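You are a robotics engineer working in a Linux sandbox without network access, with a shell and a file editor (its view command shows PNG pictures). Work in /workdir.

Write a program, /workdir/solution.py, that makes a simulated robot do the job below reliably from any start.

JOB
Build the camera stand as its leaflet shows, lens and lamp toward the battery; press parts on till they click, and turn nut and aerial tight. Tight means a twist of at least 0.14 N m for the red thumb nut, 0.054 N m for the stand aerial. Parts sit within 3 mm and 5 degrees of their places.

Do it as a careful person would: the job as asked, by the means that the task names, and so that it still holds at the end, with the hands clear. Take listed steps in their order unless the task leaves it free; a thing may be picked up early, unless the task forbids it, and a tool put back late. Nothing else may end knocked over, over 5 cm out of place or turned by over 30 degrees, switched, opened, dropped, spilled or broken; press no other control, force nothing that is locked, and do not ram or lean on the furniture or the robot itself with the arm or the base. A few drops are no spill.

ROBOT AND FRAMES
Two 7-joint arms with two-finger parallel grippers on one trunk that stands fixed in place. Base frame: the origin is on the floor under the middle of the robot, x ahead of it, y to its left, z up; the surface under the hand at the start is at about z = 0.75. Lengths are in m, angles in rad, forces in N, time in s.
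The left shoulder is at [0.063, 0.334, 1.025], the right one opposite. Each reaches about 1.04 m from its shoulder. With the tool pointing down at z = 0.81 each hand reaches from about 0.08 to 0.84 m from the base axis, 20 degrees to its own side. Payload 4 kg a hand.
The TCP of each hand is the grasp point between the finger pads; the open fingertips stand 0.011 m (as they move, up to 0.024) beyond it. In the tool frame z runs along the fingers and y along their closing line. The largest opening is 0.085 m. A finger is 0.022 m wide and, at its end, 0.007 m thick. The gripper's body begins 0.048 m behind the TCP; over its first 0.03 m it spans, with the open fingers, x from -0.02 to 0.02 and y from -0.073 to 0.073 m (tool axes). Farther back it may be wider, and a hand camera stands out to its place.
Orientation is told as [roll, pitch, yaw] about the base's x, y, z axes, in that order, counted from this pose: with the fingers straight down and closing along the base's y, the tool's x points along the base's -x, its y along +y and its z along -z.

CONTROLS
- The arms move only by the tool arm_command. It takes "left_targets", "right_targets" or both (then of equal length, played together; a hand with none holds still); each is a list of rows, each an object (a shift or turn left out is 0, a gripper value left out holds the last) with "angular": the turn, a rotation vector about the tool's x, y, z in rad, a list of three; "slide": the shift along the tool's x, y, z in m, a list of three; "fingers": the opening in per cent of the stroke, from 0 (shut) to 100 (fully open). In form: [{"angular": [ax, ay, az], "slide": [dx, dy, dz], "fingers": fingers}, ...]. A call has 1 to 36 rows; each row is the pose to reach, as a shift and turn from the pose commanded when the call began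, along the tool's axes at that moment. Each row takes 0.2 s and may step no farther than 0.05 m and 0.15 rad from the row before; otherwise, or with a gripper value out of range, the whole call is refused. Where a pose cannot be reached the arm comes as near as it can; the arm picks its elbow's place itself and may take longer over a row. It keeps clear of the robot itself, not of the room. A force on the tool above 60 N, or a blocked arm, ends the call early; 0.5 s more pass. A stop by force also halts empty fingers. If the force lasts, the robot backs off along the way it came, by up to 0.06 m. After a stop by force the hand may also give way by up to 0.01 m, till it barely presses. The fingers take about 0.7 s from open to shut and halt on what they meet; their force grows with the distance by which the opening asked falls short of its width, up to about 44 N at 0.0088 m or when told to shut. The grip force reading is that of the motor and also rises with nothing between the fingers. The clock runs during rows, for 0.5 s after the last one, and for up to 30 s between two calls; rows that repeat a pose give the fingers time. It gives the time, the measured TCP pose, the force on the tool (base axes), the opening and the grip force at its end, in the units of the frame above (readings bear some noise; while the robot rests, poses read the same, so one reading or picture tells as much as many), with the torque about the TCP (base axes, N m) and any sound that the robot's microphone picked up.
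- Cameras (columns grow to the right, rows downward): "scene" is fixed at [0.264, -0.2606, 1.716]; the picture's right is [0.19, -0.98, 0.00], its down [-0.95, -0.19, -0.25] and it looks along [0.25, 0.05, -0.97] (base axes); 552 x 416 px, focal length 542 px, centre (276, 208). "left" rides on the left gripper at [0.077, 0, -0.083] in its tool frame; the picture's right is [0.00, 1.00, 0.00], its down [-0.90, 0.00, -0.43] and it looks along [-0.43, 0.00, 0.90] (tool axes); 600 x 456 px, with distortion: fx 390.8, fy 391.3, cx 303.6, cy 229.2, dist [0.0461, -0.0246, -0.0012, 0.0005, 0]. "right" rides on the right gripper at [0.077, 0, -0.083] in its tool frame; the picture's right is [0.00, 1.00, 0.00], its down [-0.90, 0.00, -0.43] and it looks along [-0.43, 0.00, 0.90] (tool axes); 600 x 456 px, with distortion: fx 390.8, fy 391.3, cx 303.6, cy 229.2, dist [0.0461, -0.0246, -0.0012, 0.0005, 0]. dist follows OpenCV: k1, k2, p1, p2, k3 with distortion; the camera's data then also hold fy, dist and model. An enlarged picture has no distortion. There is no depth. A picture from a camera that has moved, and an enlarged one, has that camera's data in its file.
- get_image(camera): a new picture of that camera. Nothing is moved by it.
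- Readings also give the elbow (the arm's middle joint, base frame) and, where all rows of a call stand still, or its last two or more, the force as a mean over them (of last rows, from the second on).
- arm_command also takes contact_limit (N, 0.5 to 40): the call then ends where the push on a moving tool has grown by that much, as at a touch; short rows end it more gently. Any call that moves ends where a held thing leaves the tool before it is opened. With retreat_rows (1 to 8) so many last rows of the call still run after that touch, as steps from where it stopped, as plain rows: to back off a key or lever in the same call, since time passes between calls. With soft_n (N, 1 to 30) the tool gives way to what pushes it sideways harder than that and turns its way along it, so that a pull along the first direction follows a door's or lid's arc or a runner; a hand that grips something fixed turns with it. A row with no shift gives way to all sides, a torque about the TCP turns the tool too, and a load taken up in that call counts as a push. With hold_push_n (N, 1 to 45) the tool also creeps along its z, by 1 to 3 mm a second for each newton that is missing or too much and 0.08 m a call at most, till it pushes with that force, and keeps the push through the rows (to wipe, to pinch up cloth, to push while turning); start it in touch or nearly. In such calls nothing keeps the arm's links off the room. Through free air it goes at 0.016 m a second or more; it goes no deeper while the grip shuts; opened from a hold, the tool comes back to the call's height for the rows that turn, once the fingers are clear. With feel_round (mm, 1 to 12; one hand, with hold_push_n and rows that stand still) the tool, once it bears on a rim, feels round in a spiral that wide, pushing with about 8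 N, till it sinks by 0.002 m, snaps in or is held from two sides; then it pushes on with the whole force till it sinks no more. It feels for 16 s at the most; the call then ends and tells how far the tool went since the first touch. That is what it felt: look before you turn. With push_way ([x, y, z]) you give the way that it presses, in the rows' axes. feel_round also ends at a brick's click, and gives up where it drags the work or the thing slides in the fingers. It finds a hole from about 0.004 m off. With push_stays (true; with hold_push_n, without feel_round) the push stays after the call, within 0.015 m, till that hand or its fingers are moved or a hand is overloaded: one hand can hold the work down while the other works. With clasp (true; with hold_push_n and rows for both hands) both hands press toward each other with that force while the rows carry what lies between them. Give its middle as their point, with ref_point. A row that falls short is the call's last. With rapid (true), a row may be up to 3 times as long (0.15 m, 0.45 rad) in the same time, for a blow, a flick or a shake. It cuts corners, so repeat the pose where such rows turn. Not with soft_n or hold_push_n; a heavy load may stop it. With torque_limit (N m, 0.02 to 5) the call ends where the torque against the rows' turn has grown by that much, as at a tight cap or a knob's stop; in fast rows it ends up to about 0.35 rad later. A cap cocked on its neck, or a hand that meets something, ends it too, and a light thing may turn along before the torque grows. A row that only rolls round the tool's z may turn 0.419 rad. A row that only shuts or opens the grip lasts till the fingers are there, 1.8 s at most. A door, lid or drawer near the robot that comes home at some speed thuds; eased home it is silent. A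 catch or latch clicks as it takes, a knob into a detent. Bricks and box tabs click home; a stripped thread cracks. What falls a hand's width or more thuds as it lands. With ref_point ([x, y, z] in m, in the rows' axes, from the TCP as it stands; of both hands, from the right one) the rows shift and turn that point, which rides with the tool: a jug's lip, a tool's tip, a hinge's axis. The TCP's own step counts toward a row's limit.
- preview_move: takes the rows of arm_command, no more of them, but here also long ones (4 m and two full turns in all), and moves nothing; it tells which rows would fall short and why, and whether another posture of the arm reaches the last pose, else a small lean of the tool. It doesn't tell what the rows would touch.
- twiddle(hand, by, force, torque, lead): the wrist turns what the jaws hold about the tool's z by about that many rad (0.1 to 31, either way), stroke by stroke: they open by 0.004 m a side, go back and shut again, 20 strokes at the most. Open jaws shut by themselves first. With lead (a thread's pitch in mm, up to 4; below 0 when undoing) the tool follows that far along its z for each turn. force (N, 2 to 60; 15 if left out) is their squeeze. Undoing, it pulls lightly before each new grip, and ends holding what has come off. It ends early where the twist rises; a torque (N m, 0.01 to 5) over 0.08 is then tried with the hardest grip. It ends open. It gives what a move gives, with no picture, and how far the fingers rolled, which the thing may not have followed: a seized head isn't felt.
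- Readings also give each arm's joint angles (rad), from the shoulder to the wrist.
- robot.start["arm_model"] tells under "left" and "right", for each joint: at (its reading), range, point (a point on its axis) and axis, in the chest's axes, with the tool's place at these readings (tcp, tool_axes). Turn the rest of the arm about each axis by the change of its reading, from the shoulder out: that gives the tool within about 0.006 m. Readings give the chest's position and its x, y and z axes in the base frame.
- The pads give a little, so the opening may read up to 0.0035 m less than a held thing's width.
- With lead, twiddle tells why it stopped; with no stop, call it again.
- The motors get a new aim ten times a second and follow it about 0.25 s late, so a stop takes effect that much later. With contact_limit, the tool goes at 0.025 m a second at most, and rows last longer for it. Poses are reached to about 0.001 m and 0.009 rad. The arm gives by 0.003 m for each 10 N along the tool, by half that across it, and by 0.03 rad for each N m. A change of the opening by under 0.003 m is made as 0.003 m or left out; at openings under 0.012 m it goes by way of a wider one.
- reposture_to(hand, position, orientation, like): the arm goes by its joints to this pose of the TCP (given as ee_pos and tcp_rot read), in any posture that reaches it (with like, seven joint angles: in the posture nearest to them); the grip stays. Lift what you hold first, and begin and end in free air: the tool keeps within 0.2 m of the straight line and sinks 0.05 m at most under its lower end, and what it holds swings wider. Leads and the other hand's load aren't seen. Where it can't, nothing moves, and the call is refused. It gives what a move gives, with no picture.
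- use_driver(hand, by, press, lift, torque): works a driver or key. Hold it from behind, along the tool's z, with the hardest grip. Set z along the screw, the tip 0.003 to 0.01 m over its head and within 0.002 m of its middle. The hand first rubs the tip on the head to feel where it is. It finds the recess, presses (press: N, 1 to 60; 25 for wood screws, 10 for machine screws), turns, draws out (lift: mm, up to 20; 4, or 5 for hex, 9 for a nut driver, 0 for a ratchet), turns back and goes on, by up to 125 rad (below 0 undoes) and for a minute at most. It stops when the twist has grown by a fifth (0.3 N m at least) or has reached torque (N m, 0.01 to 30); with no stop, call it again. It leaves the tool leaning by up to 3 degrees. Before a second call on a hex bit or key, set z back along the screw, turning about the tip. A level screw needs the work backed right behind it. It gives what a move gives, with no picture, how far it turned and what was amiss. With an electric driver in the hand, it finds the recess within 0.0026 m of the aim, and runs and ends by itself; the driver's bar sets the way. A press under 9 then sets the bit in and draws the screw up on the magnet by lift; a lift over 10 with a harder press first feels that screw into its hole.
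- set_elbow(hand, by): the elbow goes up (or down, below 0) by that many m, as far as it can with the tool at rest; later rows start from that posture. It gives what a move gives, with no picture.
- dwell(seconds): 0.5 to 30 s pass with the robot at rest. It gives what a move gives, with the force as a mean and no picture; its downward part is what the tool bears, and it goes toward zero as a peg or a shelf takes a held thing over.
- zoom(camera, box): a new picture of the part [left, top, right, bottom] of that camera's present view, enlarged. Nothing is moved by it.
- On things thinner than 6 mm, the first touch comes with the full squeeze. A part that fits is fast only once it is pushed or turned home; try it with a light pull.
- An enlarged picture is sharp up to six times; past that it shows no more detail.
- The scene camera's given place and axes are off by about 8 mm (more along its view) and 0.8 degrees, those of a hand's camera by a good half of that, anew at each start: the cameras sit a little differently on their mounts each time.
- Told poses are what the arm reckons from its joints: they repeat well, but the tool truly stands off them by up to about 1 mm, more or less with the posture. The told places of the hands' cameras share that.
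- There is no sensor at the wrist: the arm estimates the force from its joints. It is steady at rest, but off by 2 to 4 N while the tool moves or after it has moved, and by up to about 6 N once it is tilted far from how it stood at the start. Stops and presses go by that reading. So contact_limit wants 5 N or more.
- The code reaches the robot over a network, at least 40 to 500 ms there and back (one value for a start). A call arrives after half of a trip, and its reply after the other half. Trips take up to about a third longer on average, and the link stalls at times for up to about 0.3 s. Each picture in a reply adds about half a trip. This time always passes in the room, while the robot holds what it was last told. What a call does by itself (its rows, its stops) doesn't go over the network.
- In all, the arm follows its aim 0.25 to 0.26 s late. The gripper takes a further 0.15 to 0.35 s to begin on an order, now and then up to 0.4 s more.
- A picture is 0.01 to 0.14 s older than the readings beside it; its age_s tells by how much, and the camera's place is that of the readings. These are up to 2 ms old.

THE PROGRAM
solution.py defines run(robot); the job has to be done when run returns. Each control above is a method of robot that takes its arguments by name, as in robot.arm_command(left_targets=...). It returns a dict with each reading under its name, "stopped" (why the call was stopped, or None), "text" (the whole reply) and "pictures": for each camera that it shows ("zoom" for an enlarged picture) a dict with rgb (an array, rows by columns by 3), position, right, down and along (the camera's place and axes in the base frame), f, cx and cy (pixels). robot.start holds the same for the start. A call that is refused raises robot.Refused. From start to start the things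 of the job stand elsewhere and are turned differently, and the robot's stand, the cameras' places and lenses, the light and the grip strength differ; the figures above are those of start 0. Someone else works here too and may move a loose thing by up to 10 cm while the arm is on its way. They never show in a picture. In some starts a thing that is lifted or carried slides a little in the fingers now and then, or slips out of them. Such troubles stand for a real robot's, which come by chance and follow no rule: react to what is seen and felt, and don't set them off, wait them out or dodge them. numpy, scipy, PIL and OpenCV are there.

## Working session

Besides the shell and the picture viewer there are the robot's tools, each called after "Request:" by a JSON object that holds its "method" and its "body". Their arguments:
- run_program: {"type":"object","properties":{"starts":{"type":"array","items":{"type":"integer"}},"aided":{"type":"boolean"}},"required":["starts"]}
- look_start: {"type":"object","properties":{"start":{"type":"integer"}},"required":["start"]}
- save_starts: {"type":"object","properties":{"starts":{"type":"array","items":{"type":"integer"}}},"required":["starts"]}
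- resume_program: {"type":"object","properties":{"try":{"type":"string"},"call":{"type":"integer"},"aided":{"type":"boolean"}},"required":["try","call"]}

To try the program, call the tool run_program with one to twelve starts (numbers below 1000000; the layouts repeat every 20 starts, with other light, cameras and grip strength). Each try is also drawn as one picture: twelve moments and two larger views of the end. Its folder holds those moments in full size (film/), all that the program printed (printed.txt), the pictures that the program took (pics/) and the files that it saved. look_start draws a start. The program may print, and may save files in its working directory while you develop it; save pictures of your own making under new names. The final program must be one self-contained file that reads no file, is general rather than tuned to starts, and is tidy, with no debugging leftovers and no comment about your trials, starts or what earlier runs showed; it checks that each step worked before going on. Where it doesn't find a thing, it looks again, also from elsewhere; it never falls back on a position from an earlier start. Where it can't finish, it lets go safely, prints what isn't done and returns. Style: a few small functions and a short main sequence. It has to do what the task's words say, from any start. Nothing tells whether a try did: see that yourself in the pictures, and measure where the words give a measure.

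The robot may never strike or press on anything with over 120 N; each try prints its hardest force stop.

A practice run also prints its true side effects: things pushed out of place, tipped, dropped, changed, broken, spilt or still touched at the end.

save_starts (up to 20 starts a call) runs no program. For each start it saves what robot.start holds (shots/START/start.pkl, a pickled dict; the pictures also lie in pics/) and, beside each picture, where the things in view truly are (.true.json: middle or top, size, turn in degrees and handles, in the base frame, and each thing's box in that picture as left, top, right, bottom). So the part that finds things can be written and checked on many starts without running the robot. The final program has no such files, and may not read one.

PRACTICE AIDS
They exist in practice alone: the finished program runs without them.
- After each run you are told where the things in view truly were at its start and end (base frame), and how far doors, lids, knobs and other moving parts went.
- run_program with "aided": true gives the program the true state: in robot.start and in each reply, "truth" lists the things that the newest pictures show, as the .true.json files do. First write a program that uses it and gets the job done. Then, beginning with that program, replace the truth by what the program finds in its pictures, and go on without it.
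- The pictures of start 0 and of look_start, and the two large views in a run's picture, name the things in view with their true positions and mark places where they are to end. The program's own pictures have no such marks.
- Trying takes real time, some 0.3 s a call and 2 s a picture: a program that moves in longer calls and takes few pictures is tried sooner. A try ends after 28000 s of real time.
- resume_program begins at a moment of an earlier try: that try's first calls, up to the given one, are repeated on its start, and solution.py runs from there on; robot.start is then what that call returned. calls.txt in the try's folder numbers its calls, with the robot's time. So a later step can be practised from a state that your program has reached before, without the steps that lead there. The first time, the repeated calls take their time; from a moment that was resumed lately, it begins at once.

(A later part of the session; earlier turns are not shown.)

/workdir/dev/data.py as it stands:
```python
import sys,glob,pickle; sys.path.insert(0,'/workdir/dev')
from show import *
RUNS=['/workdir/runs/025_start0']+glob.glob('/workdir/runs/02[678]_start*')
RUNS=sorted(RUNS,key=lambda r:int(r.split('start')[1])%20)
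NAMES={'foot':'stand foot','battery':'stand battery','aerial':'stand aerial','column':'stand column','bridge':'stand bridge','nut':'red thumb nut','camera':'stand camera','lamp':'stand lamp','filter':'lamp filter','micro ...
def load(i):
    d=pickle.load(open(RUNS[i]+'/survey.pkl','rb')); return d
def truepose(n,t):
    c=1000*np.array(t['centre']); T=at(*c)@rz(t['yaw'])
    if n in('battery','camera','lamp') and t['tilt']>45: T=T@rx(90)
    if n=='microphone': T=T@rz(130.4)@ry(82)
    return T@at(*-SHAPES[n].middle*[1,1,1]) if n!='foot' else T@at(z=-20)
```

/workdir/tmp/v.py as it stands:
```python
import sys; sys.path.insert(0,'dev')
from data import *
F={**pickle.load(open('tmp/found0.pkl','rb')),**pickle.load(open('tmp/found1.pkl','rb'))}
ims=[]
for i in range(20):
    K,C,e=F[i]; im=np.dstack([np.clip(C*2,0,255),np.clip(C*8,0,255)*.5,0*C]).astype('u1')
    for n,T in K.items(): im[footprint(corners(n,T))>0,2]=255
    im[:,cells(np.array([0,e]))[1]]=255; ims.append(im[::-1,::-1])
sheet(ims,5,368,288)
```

```bash
cd /workdir && cat src/6_*.py src/7_*.py
```

```text
# ---------------------------------------------------------------- planning

@functools.lru_cache
def hand_points(opening):
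    """Points all over the hand (tool frame), and which of them belong to the pads."""
    groups = []
    for width, depth, z0, z1, x, y in hand_boxes(opening):
        step = 7 if depth < 10 else 14
        axes = [np.linspace(low, high, int((high - low) / step) + 2) for low, high in
                ((x - width / 2, x + width / 2), (y - depth / 2, y + depth / 2), (z0, z1))]
        grid = np.stack(np.meshgrid(*axes, indexing="ij"), -1)
        skin = np.ones(grid.shape[:3], bool)
        skin[1:-1, 1:-1, 1:-1] = False
        groups.append(np.c_[grid[skin], np.full(skin.sum(), depth < 10)])
    points = np.vstack(groups)
    return points[:, :3], points[:, 3] > 0


class Ground:
    """A map of how high things stand on the table, grown by several margins, and the wall beside it."""

    MARGINS, PRICES = (0, 2.5, 5, 10, 20), np.array([100, 3, 1.5, 1, 0.5])

    def __init__(self, clutter, wall, things):
        heights, self.wall = clutter.copy(), wall
        for name, T in things:
            for solid in SHAPES[name].solids:
                points = apply(T, solid.corners)
                heights = np.maximum(heights, footprint(points) * np.float32(points[:, 2].max() - TABLE))
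        self.levels = np.array([cv2.dilate(heights + margin * (heights > 0), disc(margin)) for margin in self.MARGINS])

    def under(self, points):
        """How far each point lies under the map, for each margin."""
        row, column = cells(points)
        return self.levels[:, row, column] + np.float32(TABLE - points[..., 2])

    def price(self, poses, points):
        """What it costs to have the points at each of the poses: 0 with room to spare, 100 or more on a clash."""
        points = apply(np.array(poses), points)
        aside = points[..., 1].min(-1) - self.wall
        return self.PRICES @ (self.under(points).max(-1) > 0.5) + 100 * (aside < 5) + 3 * (aside < 30)

    def hand_price(self, tools, opening):
        points, pads = hand_points(opening)
        low = apply(np.array(tools), points[~pads])[..., 2].min(-1) < TABLE + 5
        return np.maximum(self.price(tools, points[~pads]), 0.6 * self.price(tools, points[pads])) + 100 * low

    def inward(self, T):
        """The pose, moved as far from the wall as an upright hand needs to turn."""
        return at(y=max(0, self.wall + 125 - T[1, 3])) @ T

    def spots(self, near, count=6):
        """Free places on the table where a part can be put down, the roomiest and nearest first."""
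        spots = np.array([at(x, y, TABLE) for x in range(340, 660, 20) for y in range(-560, -60, 20)])
        places, found = spots[:, :2, 3], []
        prices = np.linalg.norm(places - near[:2], axis=1) / 200 + np.linalg.norm(places - [500, -300], axis=1) / 200
        for diameter in (40, 80, 130, 190):
            prices += self.price(spots, np.c_[ring(diameter, 40), np.full(40, diameter / 8)]) * 2 / diameter
        for _ in range(count):
            found.append(spots[prices.argmin()])
            prices[np.linalg.norm(places - found[-1][:2, 3], axis=1) < 70] = np.inf
        return found


# At which turns of the hand (degrees) each part may be gripped, how high above its underside the fingertips are
# in a grip from above, and at what height a slanting or sideways grip aims.
ROUND, SQUARE = range(0, 360, 30), (0, 90, 180, 270)
GRIPS = {
    "battery": (SQUARE, 24, 24), "aerial": (ROUND, 26, 30), "column": (SQUARE, 56, 58), "bridge": (SQUARE, 2.5, 5),
    "nut": (ROUND, 3.5, 8), "camera": (SQUARE, 22, 26), "lamp": (SQUARE, 24, 28), "filter": (SQUARE, 44.5, 46),
    "microphone": (SQUARE, 42, 44),
}
LEANS = (0, 35, -35, 55, -55, 90, -90, 125, -125, 145, -145, 180)
# At these leans the hand camera would see nothing of a held part but its top.
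END_ON = {"microphone": (35, 55)}

# The leaflet's steps in their order. Each part goes on a parent, at a pose in that one's frame, in one of some
# turns, and is held at one of some turns of the hand. It meets its seat `entry` mm above that pose, and slides on
# freely until `touch` mm are left.
Seat = collections.namedtuple("Seat", "parent pose turns holds entry touch")
SEATS = {
    "battery": Seat("foot", at(0, -36, 20), (0,), SQUARE, 16, 3),
    "aerial": Seat("foot", at(58, -36, 20), ROUND, ROUND, 7.6, 3.2),
    "column": Seat("foot", at(0, 20, 20), (0,), SQUARE, 20, 1),
    "bridge": Seat("column", at(z=85), (0,), SQUARE, 24, 0),
    "nut": Seat("column", at(z=95), ROUND, ROUND, 14, 7.3),
    "camera": Seat("bridge", at(-58, 0, 10), (0,), (90, 270), 8.7, 2),
    "lamp": Seat("bridge", at(58, 0, 10), (0,), (90, 270), 15, 2),
    "filter": Seat("lamp", at(0, -14.6, 11.6), (0,), SQUARE, 40, 0),
    "microphone": Seat("camera", at(0, 0, 34), ROUND, SQUARE, 14, 1),
}
ORDER, BUILT = list(SEATS), {"foot": HERE}
for _name, _seat in SEATS.items():
    BUILT[_name] = BUILT[_seat.parent] @ _seat.pose
# The nut may leave the bridge some play. It then tips over the column's edge while the camera is alone on it.
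TIPPED = at(-12, 20, 105) @ ry(-5.3) @ at(12, -20, -105)
# For a thread: its pitch (mm), the twist to ask for (N m) and the least turn (rad) in which it can run home.
THREADS = {"aerial": (0.75, 0.11, 12), "nut": (1.0, 0.35, 28)}
# For a part that clicks: the hardest push (N) to give it while it is still gripped.
CLICKS = {"battery": 34, "column": 34, "camera": 0, "lamp": 0, "microphone": 0}

BACK_OFF, REGRIP, IMPOSSIBLE = at(z=-65), 6, 50
Grip = collections.namedtuple("Grip", "pose width opening price mounts")
Move = collections.namedtuple("Move", "price grip target final")


def suits(tools):
    """Whether the fingers close on a level line and the hand leans no more than the table allows."""
    slant = np.degrees(np.arctan2(tools[..., 2, 0], -tools[..., 2, 2]))
    return (np.abs(tools[..., 2, 1]) < 0.15) & (slant > -43) & (slant < 58)


def aims(name):
    """Places for the fingertips in a part's frame, each with a price and whether the part can be mounted from it."""
    turns, upright, sideways = GRIPS[name]
    for turn, lean in itertools.product(turns, [lean for lean in LEANS if lean not in END_ON.get(name, ())]):
        aim = at(z=sideways if lean else upright) @ rz(turn) @ ry(lean) @ DOWN
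        yield aim @ at(z=10 if lean else 0), 0, turn in SEATS[name].holds
    for rest, turn in itertools.product(rests(name), SQUARE):
        length, width, height = np.ptp(corners(name, rz(-turn) @ rest), axis=0)
        skewed = [(0, -12), (0, 12)] if width > 2 * length else []
        for share, skew in [(-0.36, 0), (-0.2, 0), (0, 0), (0.2, 0), (0.36, 0)] + skewed:
            aim = inv(rest) @ rz(turn + skew) @ at(share * min(length, 100), 0, max(height - 28, 0)) @ DOWN
            yield aim, 6 + 10 * abs(share) + abs(skew) / 3, False


def grips(name):
    """The ways to hold a part, each with the tool's pose in the part's frame."""
    for aim, price, mounts in aims(name):
        across = apply(inv(aim), SHAPES[name].corners)[:, 1]
        tips, width = aim @ at(y=(across.min() + across.max()) / 2), np.ptp(across)
        lacks = [(1.5 + 11 * abs(T[2, 0]) - T[2, 3]) / -T[2, 2] for T in np.array(rests(name) + [HERE]) @ tips
                 if suits(T)]
        if lacks and width < 65:
            for spare, risk in ((18, 0), (7, 5)):
                yield Grip(tips @ at(z=-max(0, *lacks) - fingertip(width)), width, round(width) + spare,
                           price + risk, mounts)


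def reach_price(reach, *stages):
    room = reach.room(*stages)
    return np.where(room < 0.03, 100, 0) + 16 * (0.5 - room) ** 2


def grip_prices(ground, reach, places, grip):
    """What it costs to have the open hand round a part at each of its places, and to come and go there."""
    tools, prices = np.array(places) @ grip.pose, np.full(len(places), np.inf)
    fitting = suits(tools)
    if fitting.any():
        tools = tools[fitting]
        prices[fitting] = reach_price(reach, tools, tools @ BACK_OFF, at(z=90) @ tools) + np.max(
            [ground.hand_price(tools @ at(z=-back), grip.opening) for back in (0, 30, 65)], axis=0)
    return np.where(prices < IMPOSSIBLE, prices + grip.price / 2, np.inf)


def mount_prices(ground, reach, name, seats, grip):
    """What it costs to mount a part from this grip in each of its seats. A thread needs room to turn."""
    upright, possible = grip.pose[2, 2] < -0.97, grip.mounts
    if name in THREADS and possible:
        sweep = [seats[0] @ rz(turn) @ grip.pose for turn in range(0, 180, 10)]
        possible = upright and ground.hand_price(sweep, round(grip.width) + 8).max() < IMPOSSIBLE
    return grip_prices(ground, reach, seats, grip) + 15 * (not upright) if possible else np.full(len(seats), np.inf)


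def stopovers(ground, name, near):
    """Poses in which a part can be left on the table between two grips."""
    extents = [np.ptp(corners(name, rest), axis=0) for rest in rests(name)]
    steady = [rest for rest, size in zip(rests(name), extents) if min(size[:2]) > 0.15 * size[2]]
    poses = np.array([spot @ rz(yaw) @ rest for spot in ground.spots(near) for yaw in ROUND for rest in steady])
    return poses[ground.price(at(z=1) @ poses, SHAPES[name].samples[::4, :3]) < 3]


def takings(ground, reach, name, source, mounted=False):
    """The grips by which a part can be taken where it is, and their prices."""
    priced = [(grip, (mount_prices(ground, reach, name, [source], grip) if mounted else
                      grip_prices(ground, reach, [source], grip))[0]) for grip in grips(name)]
    return [(grip, price) for grip, price in priced if price < np.inf]


def cheapest(starts, prices, targets, finals=0):
    """The cheapest move from one of the priced grips to one of the targets, or None."""
    moves = [Move(price + extra, grip, target, number < finals) for (grip, price), row in zip(starts, prices)
             for number, (target, extra) in enumerate(zip(targets, row)) if extra < np.inf]
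    return min(moves, key=lambda move: move.price, default=None)


def move_aside(ground, reach, name, source, starts):
    """The cheapest move of a part to a free place."""
    stops = stopovers(ground, name, middle(name, source))
    return cheapest(starts, [grip_prices(ground, reach, stops, grip) for grip, _ in starts], stops)


def move_on(ground, reach, name, source, starts, seats):
    """The first of the cheapest row of moves that brings a part into one of its seats."""
    direct = cheapest(starts, [mount_prices(ground, reach, name, seats, grip) for grip, _ in starts], seats, len(seats))
    if not starts or (direct and direct.price < 2 * REGRIP):
        return direct
    ways = [grip for grip, _ in starts] + [grip for grip in grips(name) if grip.price == 0]
    stops = stopovers(ground, name, middle(name, source))
    prices = mounting = np.array([mount_prices(ground, reach, name, seats, grip) for grip in ways])
    stopping = np.array([grip_prices(ground, reach, stops, grip) for grip in ways])
    for _ in range(4):
        onward = (stopping + prices.min(1)[:, None])[len(starts):].min(0)
        prices = np.c_[mounting, stopping + REGRIP + onward]
    return cheapest(starts, prices, [*seats, *stops], len(seats))


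# ---------------------------------------------------------------- the workplace

OVERVIEW = at(400, -380, 1080) @ rz(25) @ DOWN
STATIONS = [at(x, y, 1080 - 1.5 * lean) @ rz(yaw) @ ry(lean) @ DOWN for x, y, yaw, lean in (
    (340, -470, 0, 0), (540, -470, 10, 0), (540, -470, 90, 0), (670, -440, 175, 20), (670, -160, 195, 20),
    (500, -100, 270, 0), (450, -330, 190, 0), (520, -200, 90, 0), (380, -150, 50, 0), (480, -270, 25, 0))]
TOWARD_ROBOT = rz(-88)
# The share of its contour that has to show for a thing to count as seen, and as sitting in a seat that may be empty.
SEEN, SEATED = 0.45, 0.58


class Bench:
    """What is known about the table and the things on it, and the right arm's ways over them."""

    def __init__(self, robot):
        self.arm, self.reach = Arm(robot, "right"), Reach(robot.start)
        self.clutter, self.beyond, self.things, self.mounted = np.zeros(MAP, np.float32), True, {}, {}
        self.load = self.grip = self.seated = None
        self.done, self.misses, self.tip = 0, 0, TIPPED
        self.inspected, self.doubtful, self.calibrated = set(), True, False
        self.random = np.random.default_rng(0)
        self.mount("foot", HERE)

    def mount(self, name, T):
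        """Counts a part to the stand from now on, at pose T in the foot's frame; or no longer, if T is None."""
        self.mounted = {part: place for part, place in {**self.mounted, name: T}.items() if place is not None}
        SHAPES["stand"] = Shape(*[piece.moved(place) for part, place in self.mounted.items()
                                  for piece in SHAPES[part].pieces], spacing=2)

    @property
    def lopsided(self):
        return "camera" in self.mounted and "lamp" not in self.mounted

    def frame(self, name):
        """The frame in which a mounted part's pose is kept."""
        return self.things["stand"] @ (self.tip if self.lopsided and name in ("bridge", "camera") else HERE)

    def place(self, name):
        if name == self.load:
            return self.arm.tool @ inv(self.grip.pose)
        return self.frame(name) @ self.mounted[name] if name in self.mounted else self.things[name]

    def seat(self, name):
        return self.things["stand"] @ self.mounted[SEATS[name].parent] @ SEATS[name].pose

    def layout(self):
        """The poses of everything on the table, the stand's parts one by one."""
        names = [*self.things, *(self.mounted if self.things else ())]
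        return {name: self.place(name) for name in names if name != "stand"}

    def ground(self, *without, built=()):
        """The map of the table without some things, and with the seats of the `built` parts already filled."""
        things = [(name, T) for name, T in self.layout().items() if name not in without]
        return Ground(self.clutter, self.reach.wall, things + [(name, self.place("foot") @ BUILT[name]) for name in built])

    def blockers(self, name, T):
        return blockers(name, T, {**self.layout(), **({self.load: self.place(self.load)} if self.load else {})})

    def load_points(self):
        return apply(inv(self.grip.pose), SHAPES[self.load].samples[::3, :3]) if self.load else np.zeros((0, 3))

    def travel(self, T):
        """Takes the hand and its load to T, over everything on the table and clear of the wall."""
        arm, ground, start = self.arm, self.ground(), self.arm.tool
        spin = wrap(heading(T) - heading(start))
        spin += 2 * np.pi * round((self.reach.posture(T)[6] - arm.reading("joint angles")[6] - spin) / 2 / np.pi)
        stations, way = [start, *map(ground.inward, (start, upright(start), upright(T), T)), T], [start]
        for A, B, turn in zip(stations, stations[1:], (0, 0, spin, 0, 0)):
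            way += glide(A, B, turn, stride=30, twist=0.135) if max(*gap(A, B), abs(turn)) > 1 else []
        points = apply(np.array(way), np.r_[hand_points(round(arm.opening))[0], self.load_points()])
        lifts = np.maximum(ground.under(points)[-1].max(-1) + 20, 0)
        if np.linalg.norm(T[:2, 3] - start[:2, 3]) > 80:
            tops = [corners(name, place)[:, 2].max() for name, place in self.things.items() if name != "stand"]
            lifts = np.maximum(lifts, max(tops, default=TABLE) + 15 - points[..., 2].min(-1))
        heights = ndimage.maximum_filter1d(np.array(way)[:, 2, 3] + lifts, 5)
        way = [self.reach.drawn_in(at(z=height - A[2, 3]) @ A) for A, height in zip(way, heights)]
        arm.move(*way, *glide(way[-1], T, stride=14))
        if gap(arm.tool, T)[0] > 4 or gap(arm.tool, T)[1] > 2:
            raise Trouble("the arm fell short of its aim")

    def outlook(self, name, T, views):
        """The best pose for a close look at a thing, from another side than in the views taken so far."""
        centre, size = middle(name, T), np.ptp(corners(name, T), axis=0).max()
        tools = np.array([at(*centre) @ rz(yaw) @ at(z=90 + 0.45 * size + extra) @ DOWN @ at(x=30)
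                          for extra in (0, 70) for yaw in ROUND])
        sight = np.linspace(MOUNT[:3, 3], (-30, 0, 80 + 0.45 * size), 30)
        ground = self.ground(name)
        prices = ground.hand_price(tools, 85) + ground.price(tools, sight) / 20 + reach_price(self.reach, tools)
        prices += np.repeat([0, 3], len(ROUND)) - 0.3 * tools[:, :3, 0] @ self.arm.tool[:3, 0]
        for view in views:
            prices += 1.5 * (1 + tools[:, :3, 0] @ view.tool[:3, 0]) ** 2
        return tools[prices.argmin()]

    def look_from(self, T):
        """Takes the hand to T, where empty fingers open out of the camera's way."""
        self.travel(T)
        if not self.load and self.arm.opening < 80:
            self.arm.open(85)

    def look_round(self, name, T, views):
        """One more close picture of a thing."""
        self.look_from(self.outlook(name, T, views))
        return views + [self.arm.close_up(corners(name, T), 15)]

    def match(self, view, name, T):
        """The pose near T in which a picture shows a resting thing, and the share of its contour found there."""
        seen, found = fit([view], SHAPES[name], T, reaches=COARSE, blockers=self.blockers(name, T))
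        return seen, found * (gap(seen, T)[0] < 6)

    def glance(self, name, points=None):
        """Looks for a resting thing, or at some points near it, from where the hand is. Notes its pose if it shows."""
        view = self.arm.close_up(corners(name, self.place(name)) if points is None else points)
        if name == "camera" and self.lopsided:
            stand, home = self.things["stand"], self.mounted[name]
            self.tip = max((TIPPED, HERE), key=lambda tip: self.match(view, name, stand @ tip @ home)[1])
        T, found = self.match(view, name, self.place(name))
        if found > SEEN and name == "foot":
            self.things["stand"] = T
        elif found > SEEN and name in self.mounted:
            T, slender = inv(self.frame(name)) @ T, SAME_AFTER.get(name, 360) <= 90
            self.mount(name, pose(T[:3, 3], turn_of(self.mounted[name])) if slender else T)
        elif found > SEEN:
            self.things[name] = T
        return found > SEEN

    def sight(self, name):
        """Makes sure that a thing is where it was, and gives its exact pose."""
        if name in self.mounted and name != "foot":
            self.glance("foot")
        if not self.glance(name):
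            raise Trouble(f"the {name} is not where it was")
        return self.place(name)

    def inspect(self, name):
        """Looks at a loose part from near by, and from more sides until it is clear which way it lies."""
        T, views = self.things[name], []
        for _ in range(3):
            views, options = self.look_round(name, T, views), dict(reaches=COARSE, blockers=self.blockers(name, T))
            T = best_fit(views, SHAPES[name], [at(x, y) @ T for x in (0, -6, 6) for y in (0, -6, 6)], **options)[0]
            fits = [fit(views, SHAPES[name], guess, **options) for guess in alternatives(name, T)]
            T, found = max(fits, key=lambda result: result[1])
            if found < SEEN:
                raise Trouble(f"the {name} is not where it should be")
            if all(alike(name, T, other) or share < found - 0.15 for other, share in fits):
                break
        self.things[name] = T
        self.inspected.add(name)

    def calibrate(self, views):
        """Finds where the camera truly sits on the hand, by looking at the stand's foot from all round."""
        trials = []
        for _, guess in Survey(views).options("stand", {})[:4]:
            for View.correction in (HERE, at(7), at(-7), at(0, 7), at(0, -7)):
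                trials.append((*fit(views, SHAPES["stand"], guess, reaches=(12,) + FROM_AFAR, calibrate=True),
                               View.correction))
        T, found, View.correction = max(trials, key=lambda trial: trial[1], default=(None, 0, HERE))
        if found < SEEN:
            raise Trouble("the stand's foot is not to be seen")
        close = []
        for _ in range(4):
            close = self.look_round("stand", T, close)
        T, found = fit(close + views, SHAPES["stand"], T, calibrate=True)
        if fit(close, SHAPES["stand"], T)[1] < SEEN:
            raise Trouble("the stand's foot is not where it was")
        self.calibrated = True

    def check_seat(self, name, views):
        """Counts a part to the stand if the views show it in its seat, and otherwise not."""
        home = self.mounted.get(name, self.mounted[SEATS[name].parent] @ SEATS[name].pose)
        self.mount(name, home)
        T = self.place(name)
        seen, found = fit(views, SHAPES[name], T, IN_SEAT, reaches=FROM_AFAR, blockers=self.blockers(name, T))
        self.mount(name, at(z=seen[2, 3] - T[2, 3]) @ home if found > SEATED else None)

    def survey(self):
        """Looks over the whole table and finds everything anew."""
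        views = []
        for station in STATIONS:
            self.look_from(at(*self.random.uniform(-12, 12, 2)) @ station)
            views.append(self.arm.picture())
        if not self.calibrated:
            rough = Survey(views)
            self.reach.wall, self.clutter = rough.right_edge(), rough.clutter({})
            self.calibrate(views)
        survey, last = Survey(views, [self.load_points()] if self.load else [], self.beyond), self.things
        stand = survey.find("stand", {}, last.get("stand"))
        if stand is None:
            raise Trouble("the stand is not to be seen")
        self.things = {"stand": stand}
        for name in ORDER[self.done:]:
            if name != self.load and SEATS[name].parent in self.mounted:
                self.check_seat(name, views)
        for name in RESTS:
            T = None if name in ("stand", *self.mounted, self.load) else survey.find(name, self.things, last.get(name))
            if T is not None:
                self.things[name] = turned_like(name, T, last.get(name, TOWARD_ROBOT))
        self.clutter, self.beyond, self.reach.wall = survey.clutter(self.things), survey.beyond, survey.right_edge()
        self.inspected, self.doubtful = set(), False
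```

```bash
cd /workdir; cat dev/tail.py; ls runs | tail -8; ls runs/041_start11 | head; head -60 runs/041_start11/calls.txt | cut -c1-200
```

```text
# ================= dev logging
import pickle, time, traceback, inspect as _inspect
np.set_printoptions(precision=1, suppress=True, linewidth=220)
RESUME = globals().get('RESUME')
LOG, STAT, B = [], dict(elbow=999.0, calls=0), [None]
TN = {'foot':'stand foot','stand':'stand foot','battery':'stand battery','aerial':'stand aerial','column':'stand column','bridge':'stand bridge','nut':'red thumb nut','camera':'stand camera','lamp':'stand lamp','filter':'lamp filter','microphone':'plug-in microphone'}
TRUTH, MARKS = {}, []
import builtins, io
_LOGF = io.StringIO()
def print(*a, **k):
    builtins.print(*a, **k, file=_LOGF)
    if a and str(a[0]).startswith(('Trouble', 'The ', 'Not', 'END', 'PROBE')): builtins.print(str(' '.join(map(str, a)))[:130])
def _who():
    return '/'.join(f.function for f in _inspect.stack(0)[2:7][::-1] if (f.function[0] not in '_<' or f.function == '<lambda>') and f.function not in ('glance', 'match', 'rows', 'follow', 'carry', 'step', 'attempt', 'run', 'call'))
def _name(shape): return next(n for n, s in SHAPES.items() if s is shape)
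def _save():
    pickle.dump(dict(log=LOG, corr=View.correction, marks=MARKS, start=STAT.get('start')), open('views.pkl', 'wb'))
def _keep(v, tag, items):
    if not hasattr(v, 'jpg'): v.jpg = cv2.imencode('.jpg', v.rgb, [cv2.IMWRITE_JPEG_QUALITY, 96, cv2.IMWRITE_JPEG_SAMPLING_FACTOR, cv2.IMWRITE_JPEG_SAMPLING_FACTOR_444])[1]
    LOG.append(dict(tag=tag, png=v.jpg, f=v.f, c=v.centre, told=v.told, items=items, opening=B[0].arm.opening, mounted=dict(B[0].mounted), things=dict(B[0].things), load=B[0].load, truth=dict(TRUTH)))
    return len(LOG) - 1
_fit = fit
def fit(views, shape, T, *a, **k):
    T2, s = _fit(views, shape, T, *a, **k)
    who = _who()
    if 'held_pose' in who or 'best_fit' in who:
        STAT.setdefault('grips', []).append((s, T2, T)); return T2, s
    return _log_fit(views, shape, T, T2, s, who, k)
_held = held_pose
def held_pose(view, shape, T, pads):
    T2, s = _held(view, shape, T, pads)
    return _log_fit([view], shape, T, T2, s, _who(), {})
def _log_fit(views, shape, T, T2, s, who, k):
    if 'find' not in who and 'inspect' not in who and not (k.get('calibrate') and len(views) == len(STATIONS)) and 'lambda' not in who:
        n = _name(shape); D = inv(T) @ T2; e = ''
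        if TN.get(n) in TRUTH: e = 'true-err %s' % (apply(T2, (SHAPES['foot'] if n == 'stand' else shape).middle[None])[0] - 1000 * np.array(TRUTH[TN[n]]['centre']))
        print('   see#%d' % _keep(views[0], who, [(n, T2)]), who, n, D[:3, 3], np.degrees(turn_of(D)), round(float(s), 2), e, 'apart %.1f' % views[0].apart(corners(n, T), corners(n, T2)) if 'check_grip' in who else '')
    if 'inspect' in who: STAT.setdefault('alts', []).append((s, T2, views))
    return T2, s
_insp = Bench.inspect
def _inspect_(self, name):
    STAT['alts'] = []; T0 = self.things[name]
    try: _insp(self, name)
    finally:
        for k in (1, 2, 3):
            A = sorted([x for x in STAT['alts'] if len(x[2]) == k], key=lambda x: -x[0])
            if A: print('   inspect#%d' % _keep(A[0][2][-1], 'inspect', [(name, A[0][1])]), name, k, [round(float(x[0]), 2) for x in A[:4]], np.array(gap(A[0][1], T0)), 'up', A[0][1][2, :3])
Bench.inspect = _inspect_
_call = Arm.call
def _call_(self, control, **k):
    r = _call(self, control, **k); STAT['calls'] += 1
    for t in self.reply.get('truth', []): TRUTH[t['name']] = t
    if self.side == 'right':
        b = B[0]; d = 1000 * self.reading('elbow')[1] - b.reach.wall
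        if b.calibrated: STAT['elbow'] = min(STAT['elbow'], d)
        if d < 110 and b.calibrated: print('   !elbow', round(d), self.tool[:3, 3], self.reading('joint angles'))
        special = control != 'arm_command' or 'hold_push_n' in k
        if special or r or self.reply.get('heard'):
            e = ''
            if b.load and 'stand' in b.things: e = (inv(b.seat(b.load)) @ b.place(b.load))[:3, 3] if SEATS[b.load].parent in b.mounted else ''
            if len(e) and np.abs(e).max() > 60: e = 'z %.1f' % (corners(b.load, b.place(b.load))[:, 2].min() - TABLE)
            print('   t%d' % self.reply['t'], _who(), {x: y for x, y in k.items() if x in ('hold_push_n', 'feel_round', 'torque')} or '', e if len(e) else self.tool[:3, 3], 'F', self.reading('ft_force'), 'w', round(self.opening, 1), self.reply.get('fingers rolled', ''), (r or '').replace('stopped in row','row').replace('the force on the tool changed by as much as was asked; the','touch')[:70].replace(' (right hand)',''), self.reply.get('heard') or '')
    return r
Arm.call = _call_
for _m in ('picture', 'close_up'):
    def _wrap(f):
        def g(self, *a, **k):
            rob = self.robot
            class R:
                def __getattr__(s, n):
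                    def h(**kk):
                        r = getattr(rob, n)(**kk)
                        for t in r.get('truth', []): TRUTH[t['name']] = t
                        if r.get('heard'): print('   heard', r['heard'])
                        return r
                    return h
            self.robot = R()
            try: return f(self, *a, **k)
            finally: self.robot = rob
        return g
    setattr(Arm, _m, _wrap(getattr(Arm, _m)))
_binit = Bench.__init__
def _binit_(self, robot): B[0] = self; _binit(self, robot)
Bench.__init__ = _binit_
_sinit = Survey.__init__
def _sinit_(self, views, *a): STAT['views'] = views; _sinit(self, views, *a)
Survey.__init__ = _sinit_
_survey = Bench.survey
def _survey_(self):
    old = dict(self.things); STAT['views'] = []
    try: _survey(self)
    finally:
        ids = [_keep(v, 'survey', list(self.things.items())) for v in STAT['views']]
        if LOG: LOG[-1]['clutter'] = self.clutter
    print('  survey t%d' % self.arm.reply['t'], '#', ids[:1], 'wall', self.reach.wall, 'missing', [n for n in RESTS if n not in self.things and n not in self.mounted and n != self.load],
          'moved', {n: np.array(gap(T, old[n])) for n, T in self.things.items() if n in old and np.linalg.norm(middle(n, T) - middle(n, old[n])) > 4},
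          'off', {n: round(e) for n, T in self.things.items() if TN.get(n) in TRUTH and n != 'stand' and (e := np.linalg.norm(middle(n, T) - 1000 * np.array(TRUTH[TN[n]]['centre']))) > 3})
Bench.survey = _survey_
_travel = Bench.travel
def _travel_(self, T):
    try: _travel(self, T)
    finally:
        q, a = self.reach.posture(T), self.arm.reading('joint angles'); g = gap(self.arm.tool, T)
        if g[0] > 2 or g[1] > 1 or abs(q[6] - a[6]) > 0.7: print('   !travel', _who(), T[:3, 3], np.array(g), 'q', a * 10, 'model', q * 10)
Bench.travel = _travel_
_carry = carry
def carry(bench, name, move):
    sl = lambda t: round(np.degrees(np.arctan2(t[2, 0], -t[2, 2])))
    print('==', name, 't%d' % bench.arm.reply['t'], 'MOUNT' if move.final else 'move', 'price %.1f' % move.price, 'grip %.0f/%d *%d' % (move.grip.width, move.grip.opening, move.grip.price), 'slant', sl(bench.place(name) @ move.grip.pose), sl(move.target @ move.grip.pose), bench.place(name)[:3, 3], '->', move.target[:3, 3])
    _carry(bench, name, move)
_check = check_grip
def check_grip(bench):
    G = bench.grip.pose; STAT['grips'] = []; r = _check(bench)
    if G is not bench.grip.pose: D = inv(bench.grip.pose) @ G; print('   SLID', inv(bench.grip.pose)[:3, 3] - inv(G)[:3, 3], np.degrees(turn_of(D)), 'found', round(float(STAT['grips'][0][0]), 2), round(float(max(g[0] for g in STAT['grips'])), 2), r)
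    return r
_step = step
import zlib, os
def step(bench):
    d = {k: v for k, v in vars(bench).items() if k not in ('arm', 'reach', 'grip')}
    d['grip'] = tuple(bench.grip) if bench.grip else None
    MARKS.append((bench.arm.reply['t'], zlib.compress(pickle.dumps((d, bench.reach.wall, View.correction, bench.arm.clicked)))))
    print('-- mark', len(MARKS) - 1, 't%.1f' % bench.arm.reply['t'], 'real', round(time.time() - STAT['t0']))
    _step(bench)
_ready = get_ready
def get_ready(robot, bench):
    if RESUME is None: return _ready(robot, bench)
    d, bench.reach.wall, View.correction, bench.arm.clicked = pickle.loads(zlib.decompress(RESUME['mark']))
    vars(bench).update(d); bench.grip = Grip(*d['grip']) if d['grip'] else None; bench.mount('foot', HERE)
_run = run
def run(robot):
    t0 = STAT['t0'] = time.time()
    if RESUME is not None:
        robot.start = {**RESUME['start'], **{k: v for k, v in robot.start.items() if k != 'pictures'}}
    STAT['start'] = {k: v for k, v in robot.start.items() if k != 'truth'}
    try: _run(robot)
    except Exception: traceback.print_exc(file=__import__('sys').stdout); traceback.print_exc(file=_LOGF)
    finally: _save()
    print('END t', B[0].arm.reply['t'], 'elbow', round(STAT['elbow']), 'calls', STAT['calls'], 'pics', len(LOG), 'real', round(time.time() - t0))
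    for n, T in B[0].mounted.items(): print('  ', n, (inv(BUILT[n]) @ T)[:3, 3], round(np.degrees(heading(T)), 1), end='')
    print()
    if 'stand foot' in TRUTH:
        F = TRUTH['stand foot']; S = at(*1000 * np.array(F['centre'])) @ rz(F['yaw']) @ at(z=-20)
        for n in ORDER:
            t = TRUTH.get(TN[n])
            if t: print('TRUE', n, apply(inv(S @ BUILT[n]), 1000 * np.array([t['centre']]))[0] - SHAPES[n].middle, (t['yaw'] - F['yaw'] + 180) % 360 - 180, t['tilt'])
    open('log.txt', 'w').write(_LOGF.getvalue())
040_start1
040_start3
041_start11
041_start14
041_start5
041_start6
041_start7
041_start8
calls.txt
film
film.png
log.txt
pics
printed.txt
solution.py
views.pkl
1 4.8 s arm_command
2 5.9 s arm_command
3 7.6 s dwell
4 9.7 s arm_command
5 9.9 s get_image
6 12.8 s arm_command
7 13.0 s get_image
8 16.8 s arm_command
9 17.0 s get_image
10 21.4 s arm_command
11 21.6 s get_image
12 26.2 s arm_command
13 27.1 s arm_command
14 27.3 s get_image
15 31.5 s arm_command
16 31.6 s get_image
17 35.2 s arm_command
18 35.4 s get_image
19 39.4 s arm_command
20 39.5 s get_image
21 42.1 s arm_command
22 42.3 s get_image
23 44.9 s arm_command
24 45.1 s get_image
25 51.8 s arm_command
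26 51.9 s zoom
27 56.4 s arm_command
28 58.0 s arm_command
29 58.2 s zoom
30 62.6 s arm_command
31 64.3 s arm_command
32 64.4 s zoom
33 68.8 s arm_command
34 72.9 s arm_command
35 73.1 s zoom
36 90.7 s arm_command
37 90.9 s zoom
38 93.7 s arm_command
39 98.0 s arm_command
40 102.3 s arm_command
41 102.5 s zoom
42 103.7 s arm_command
43 107.1 s arm_command
44 108.6 s arm_command
45 110.0 s arm_command
46 111.3 s arm_command
47 113.0 s dwell
48 117.3 s arm_command
49 121.5 s arm_command
50 124.7 s arm_command
51 126.5 s arm_command
52 126.7 s get_image
53 129.7 s arm_command
54 129.9 s get_image
55 133.4 s arm_command
56 133.6 s get_image
57 138.0 s arm_command
58 138.1 s get_image
59 142.8 s arm_command
60 143.7 s arm_command
```

```bash
cd /workdir && cat dev/v.py dev/resume.py dev/exp_common.py tmp/e1.py tmp/sub.py dev/l.sh; sed -n 1,60p runs/041_start11/log.txt | cut -c1-220
```

```text
import sys; sys.path.insert(0,'/workdir/dev')
from show import *
import glob
def loadlog(run):
    d=pickle.load(open(glob.glob(f'/workdir/runs/{run}*')[0]+'/views.pkl','rb')); View.correction=d['corr']; return d['log']
def view(e):
    rgb=cv2.imdecode(e['png'],1); t=e['told']
    return View(dict(rgb=rgb,f=e['f'],cx=e['c'][0],cy=e['c'][1],position=t[:3,3]/1000,right=t[:3,0],down=t[:3,1],along=t[:3,2]),e['opening'])
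def stand(e): SHAPES['stand']=Shape(*[p.moved(T) for n,T in e['mounted'].items() for p in SHAPES[n].pieces],spacing=2)
if __name__=='__main__':
    L=loadlog(sys.argv[1]); idx=list(eval(sys.argv[2])); cols=int(sys.argv[3]) if len(sys.argv)>3 else 3; w=int(sys.argv[4]) if len(sys.argv)>4 else 500
    ims=[]
    for i in idx:
        e=L[i]; stand(e); ims.append(overlay(cv2.imdecode(e['png'],1),e['f'],e['c'],e['told']@View.correction,e['items']))
    sheet(ims,cols,w,int(w*.76),labels=[f"{i} {L[i]['tag'].split('/')[-1]} {L[i]['items'][0][0] if L[i]['items'] else ''}" for i in idx])
# usage: resume.py RUN MARK  -> builds solution.py that goes on from that mark; prints the call number
import sys,glob,pickle,base64,zlib,os
run=glob.glob(f'/workdir/runs/{sys.argv[1]}*')[0]; d=pickle.load(open(run+'/views.pkl','rb')); t,mark=d['marks'][int(sys.argv[2])]
start=dict(d['start']); import numpy as np
start['pictures']={k:{**v,'rgb':np.zeros_like(v['rgb'])} for k,v in start['pictures'].items()}
blob=base64.b64encode(zlib.compress(pickle.dumps(dict(start=start,mark=mark))))
open('/workdir/tmp/resume_head.py','w').write(f"\nimport pickle,zlib,base64\nRESUME=pickle.loads(zlib.decompress(base64.b64decode({blob!r})))\n")
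os.system('cd /workdir; ./mk.sh tmp/resume_head.py dev/tail.py '+' '.join(sys.argv[3:]))
calls=[l.split() for l in open(run+'/calls.txt') if l.split() and l.split()[0].isdigit()]
print(os.path.basename(run),'t',t,[' '.join(c) for c in calls if abs(float(c[1])-t)<0.35])

def tr(*names):
    out = []
    for n in names:
        t = TRUTH[TN[n]]; out.append('%s %s yaw %s tilt %s z %s' % (n, np.array(t['centre']) * 1000, t['yaw'], t['tilt'], t['foot_top_z']))
    return ' | '.join(out)
def probe(bench, x, top, forces=(4, 10), y=0, opening=0, turn=90):
    arm = bench.arm
    tool = bench.place('bridge') @ at(x, y, top + fingertip(opening)) @ rz(turn) @ DOWN
    if bench.reach.room([tool])[0] < 0.05: tool = tool @ rz(180)
    bench.travel(at(z=35) @ tool); arm.open(opening); arm.move(at(z=10) @ tool)
    arm.feel(at(z=-10) @ tool, stride=2, limit=6)
    for f in forces:
        arm.push(f); arm.picture()
        print('PROBE x', x, 'F', f, 'dz %.1f' % (arm.tool[2, 3] - tool[2, 3]), tr('bridge', 'column'))
    arm.push(2); arm.rise(45); arm.picture(); print('  after', tr('bridge', 'nut'))
def step(bench):
    experiment(bench); bench.done = 99
def experiment(bench):
    arm = bench.arm
    probe(bench, -58, 18.7, forces=(4, 20)); probe(bench, 58, 18.7, forces=(4, 20))
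    print('now level it and turn the nut again')
    probe(bench, -25, 10, forces=(3,))
    grip = [g for g, p in takings(bench.ground('nut'), bench.reach, 'nut', bench.place('nut'), mounted=True)][0]
    tool = bench.place('nut') @ grip.pose
    arm.open(grip.opening); bench.travel(tool @ BACK_OFF); arm.move(tool); arm.trim(tool)
    for tq in (0.35, 0.7, 1.0):
        arm.twiddle(3, 1.0, tq); arm.picture(); print('NUT', tq, tr('nut', 'bridge', 'foot'))
    arm.move(arm.tool @ BACK_OFF)
    probe(bench, -58, 18.7, forces=(4, 20)); probe(bench, 58, 18.7, forces=(4, 20))
def sub(path, old, new):
    path='/workdir/'+path; s=open(path).read(); assert s.count(old)==1,(path,old,s.count(old)); open(path,'w').write(s.replace(old,new))
def between(path, a, b, new):
    path='/workdir/'+path; s=open(path).read(); i=s.index(a); j=s.index(b,i) if b else len(s); open(path,'w').write(s[:i]+new+s[j:])
#!/bin/bash
# usage: l.sh RUN [width] : compact log
sed -e 's/commanded pose now.*line,.\{0,3\}//' -e 's/check_grip\/check_grip/cg/' -e 's/true-err/e/' -e 's/fasten\///' -e 's/push_till_click\///' -e "s/{'hold_push_n': \([0-9]*\)}/\1N/" -e 's/  */ /g' -e 's/\[ /[/g' -e 's/ \]/]/g' /workdir/runs/$1*/log.txt | cut -c1-${2:-170}
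-- mark 0 t5.9 real 4
   t7 take_stock  [ 453.5 -452.8 1079.7] F [ 0.  -1.1 -0.9] w 85.1   
   see#0 take_stock/survey/calibrate stand [ 0.1 -0.2  0. ] [ 0.  0. -0.] 0.58 true-err [-0.1  0.4  0. ] 
   see#1 take_stock/survey/calibrate stand [0. 0. 0.] [-0.  0.  0.] 0.86 true-err [-0.   0.4  0. ] 
   see#2 take_stock/survey/check_seat battery [ 0.2 -1.3 -1.6] [-2.4  3.2 -3.8] 0.26 true-err [-59.   84.7  34.3] 
   see#3 take_stock/survey/check_seat aerial [-1.4  3.9  0.2] [ 3.9  0.3 -0.2] 0.15 true-err [ 143.6 -251.6   16.5] 
   see#4 take_stock/survey/check_seat column [1.  0.3 0.7] [-0.9  1.1  2.3] 0.19 true-err [ 19.1 157.8  20.2] 
  survey t72 # [5] wall -690.0 missing [] moved {} off {'microphone': 4}
   inspect#15 microphone 1 [0.75, 0.28, 0.17, 0.11] [1.1 1.2] up [-1.  -0.   0.1]
== microphone t90 move price 11.1 grip 21/39 *9 slant 0 0 [ 622.5 -198.7  754.4] -> [ 615.2 -153.6  754.4]
   see#16 take/sight microphone [-0.  -0.3 -0.1] [-0.3  0.   0. ] 0.81 true-err [ 0.2 -0.2 -0.4] 
Trouble: the fingers missed the microphone.
-- mark 1 t111.3 real 123
   t113 take_stock  [ 630.4 -202.1  841.2] F [-0.6  1.   0.7] w 39.1   
   see#17 take_stock/survey/check_seat battery [ 0.5  0.8 -0.9] [-1.9  1.5  1.5] 0.23 true-err [-59.7  86.5  35.1] 
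   see#18 take_stock/survey/check_seat aerial [ 5.4  0.5 -2.6] [ 1.7 -2.5 -0.4] 0.14 true-err [ 148.7 -253.    13.7] 
   see#19 take_stock/survey/check_seat column [-1.8  0.9 -0.5] [ 0.3  0.7 -0.4] 0.2 true-err [ 16.1 156.7  19. ] 
  survey t161 # [20] wall -690.0 missing [] moved {} off {'microphone': 4}
   inspect#30 microphone 1 [0.71, 0.25, 0.24, 0.13] [2.1 2.5] up [-1.  -0.   0.1]
== microphone t180 move price 11.4 grip 21/39 *9 slant 0 0 [ 621.4 -201.1  754.4] -> [ 615.2 -153.6  754.4]
   see#31 take/sight microphone [-0.   1.  -0.1] [ 1.4 -0.  -0.2] 0.79 true-err [-0.1 -0.  -0.4] 
Trouble: the fingers missed the microphone.
-- mark 2 t204.8 real 203
   t206 take_stock  [ 629.1 -204.9  840.7] F [-0.7 -0.3  0.1] w 39.1   
   see#32 take_stock/survey/check_seat battery [ 0.8 -0.3 -0.9] [-3.6  2.9 -6.2] 0.24 true-err [-58.7  86.1  35. ] 
   see#33 take_stock/survey/check_seat aerial [ 4.7  1.7 -2.5] [ 1.3 -1.8  0. ] 0.15 true-err [ 148.2 -251.5   13.8] 
   see#34 take_stock/survey/check_seat column [-2.   0.6  0.5] [-0.3  1.8  2.9] 0.19 true-err [ 16.7 157.1  20. ] 
  survey t254 # [35] wall -690.0 missing [] moved {} off {'microphone': 4}
   inspect#45 microphone 1 [0.8, 0.25, 0.25, 0.14] [0.8 1.5] up [-1.  -0.   0.1]
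== microphone t273 move price 11.1 grip 21/39 *9 slant 0 0 [ 622.2 -199.4  754.4] -> [ 615.2 -153.6  754.4]
   see#46 take/sight microphone [-0.  -0.5 -0.1] [ 0.  0. -0.] 0.81 true-err [-0.5 -0.7 -0.4] 
Trouble: the fingers missed the microphone.
-- mark 3 t299.4 real 283
   t301 take_stock  [ 630.  -203.3  841. ] F [-0.5 -2.8  1.1] w 39.1   
   see#47 take_stock/survey/check_seat battery [ 0.1 -0.5 -2. ] [-3.3  2.7 -4.9] 0.24 true-err [-59.6  85.8  34. ] 
   see#48 take_stock/survey/check_seat aerial [ 4.5  1.2 -1.8] [ 1.6 -1.7  0.1] 0.17 true-err [ 148.  -252.3   14.5] 
   see#49 take_stock/survey/check_seat column [-1.   0.3 -3.2] [-0.5 -0.2  0.6] 0.2 true-err [ 15.8 156.9  16.3] 
  survey t348 # [50] wall -690.0 missing [] moved {} off {'microphone': 5}
   inspect#60 microphone 1 [0.7, 0.25, 0.23, 0.11] [2.  2.7] up [-1.   0.   0.1]
== microphone t366 move price 11.4 grip 21/39 *9 slant 0 0 [ 621.7 -200.6  754.4] -> [ 615.2 -153.6  754.4]
   see#61 take/sight microphone [-0.   1.  -0.3] [ 1.4  0.  -0.2] 0.77 true-err [-0.4 -0.3  0.6] 
Trouble: the fingers missed the microphone.
-- mark 4 t389.4 real 358
   t391 take_stock  [ 630.3 -203.7  841.1] F [-1.8 -0.4  2.1] w 39.6   
   see#62 take_stock/survey/check_seat battery [ 1.2 -0.4 -2.5] [-2.3  2.6 -6.9] 0.24 true-err [-58.5  85.5  33.5] 
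   see#63 take_stock/survey/check_seat aerial [ 4.2  1.8 -2.2] [ 2.3  0.3 -0.1] 0.14 true-err [ 149.1 -252.    14.2] 
   see#64 take_stock/survey/check_seat column [ 0.2 -0.8 -2.3] [-1.6  0.5 -2.3] 0.21 true-err [ 17.8 157.1  17.2] 
  survey t439 # [65] wall -690.0 missing [] moved {} off {'microphone': 5}
   inspect#75 microphone 1 [0.67, 0.25, 0.24, 0.12] [1.9 2.4] up [-1.  -0.   0.1]
== microphone t457 move price 11.4 grip 21/39 *9 slant 0 0 [ 621.5 -201.   754.4] -> [ 615.2 -153.6  754.4]
   see#76 take/sight microphone [-0.   1.  -0.1] [ 1.4  0.  -0.2] 0.76 true-err [-0.4 -0.6  0.6] 
Trouble: the fingers missed the microphone.
-- mark 5 t480.9 real 432
   t482 take_stock  [ 629.8 -203.7  841. ] F [-0.3 -0.5  1.3] w 39.6   
   see#77 take_stock/survey/check_seat battery [ 1.2 -0.6 -1.6] [-2.4  2.9 -6. ] 0.24 true-err [-58.3  85.3  34.3] 
   see#78 take_stock/survey/check_seat aerial [ 4.1  0.4 -1.1] [ 2.7  0.  -0.2] 0.13 true-err [ 149.1 -253.7   15.2] 
   see#79 take_stock/survey/check_seat column [ 0.9  0.3 -1. ] [-0.5 -1.1 -0.3] 0.19 true-err [ 16.9 157.   18.5] 
  survey t530 # [80] wall -690.0 missing [] moved {} off {'microphone': 5}
   inspect#90 microphone 1 [0.7, 0.26, 0.24, 0.13] [1.8 2.3] up [-1.   0.   0.1]
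== microphone t548 move price 11.1 grip 21/39 *9 slant 0 0 [ 621.7 -200.2  754.4] -> [ 615.2 -153.6  754.4]
```

```bash
cd /workdir && python3 dev/v.py 041_start11 "[15,16,31,46]" 2 700
```

```text
(no output)
```

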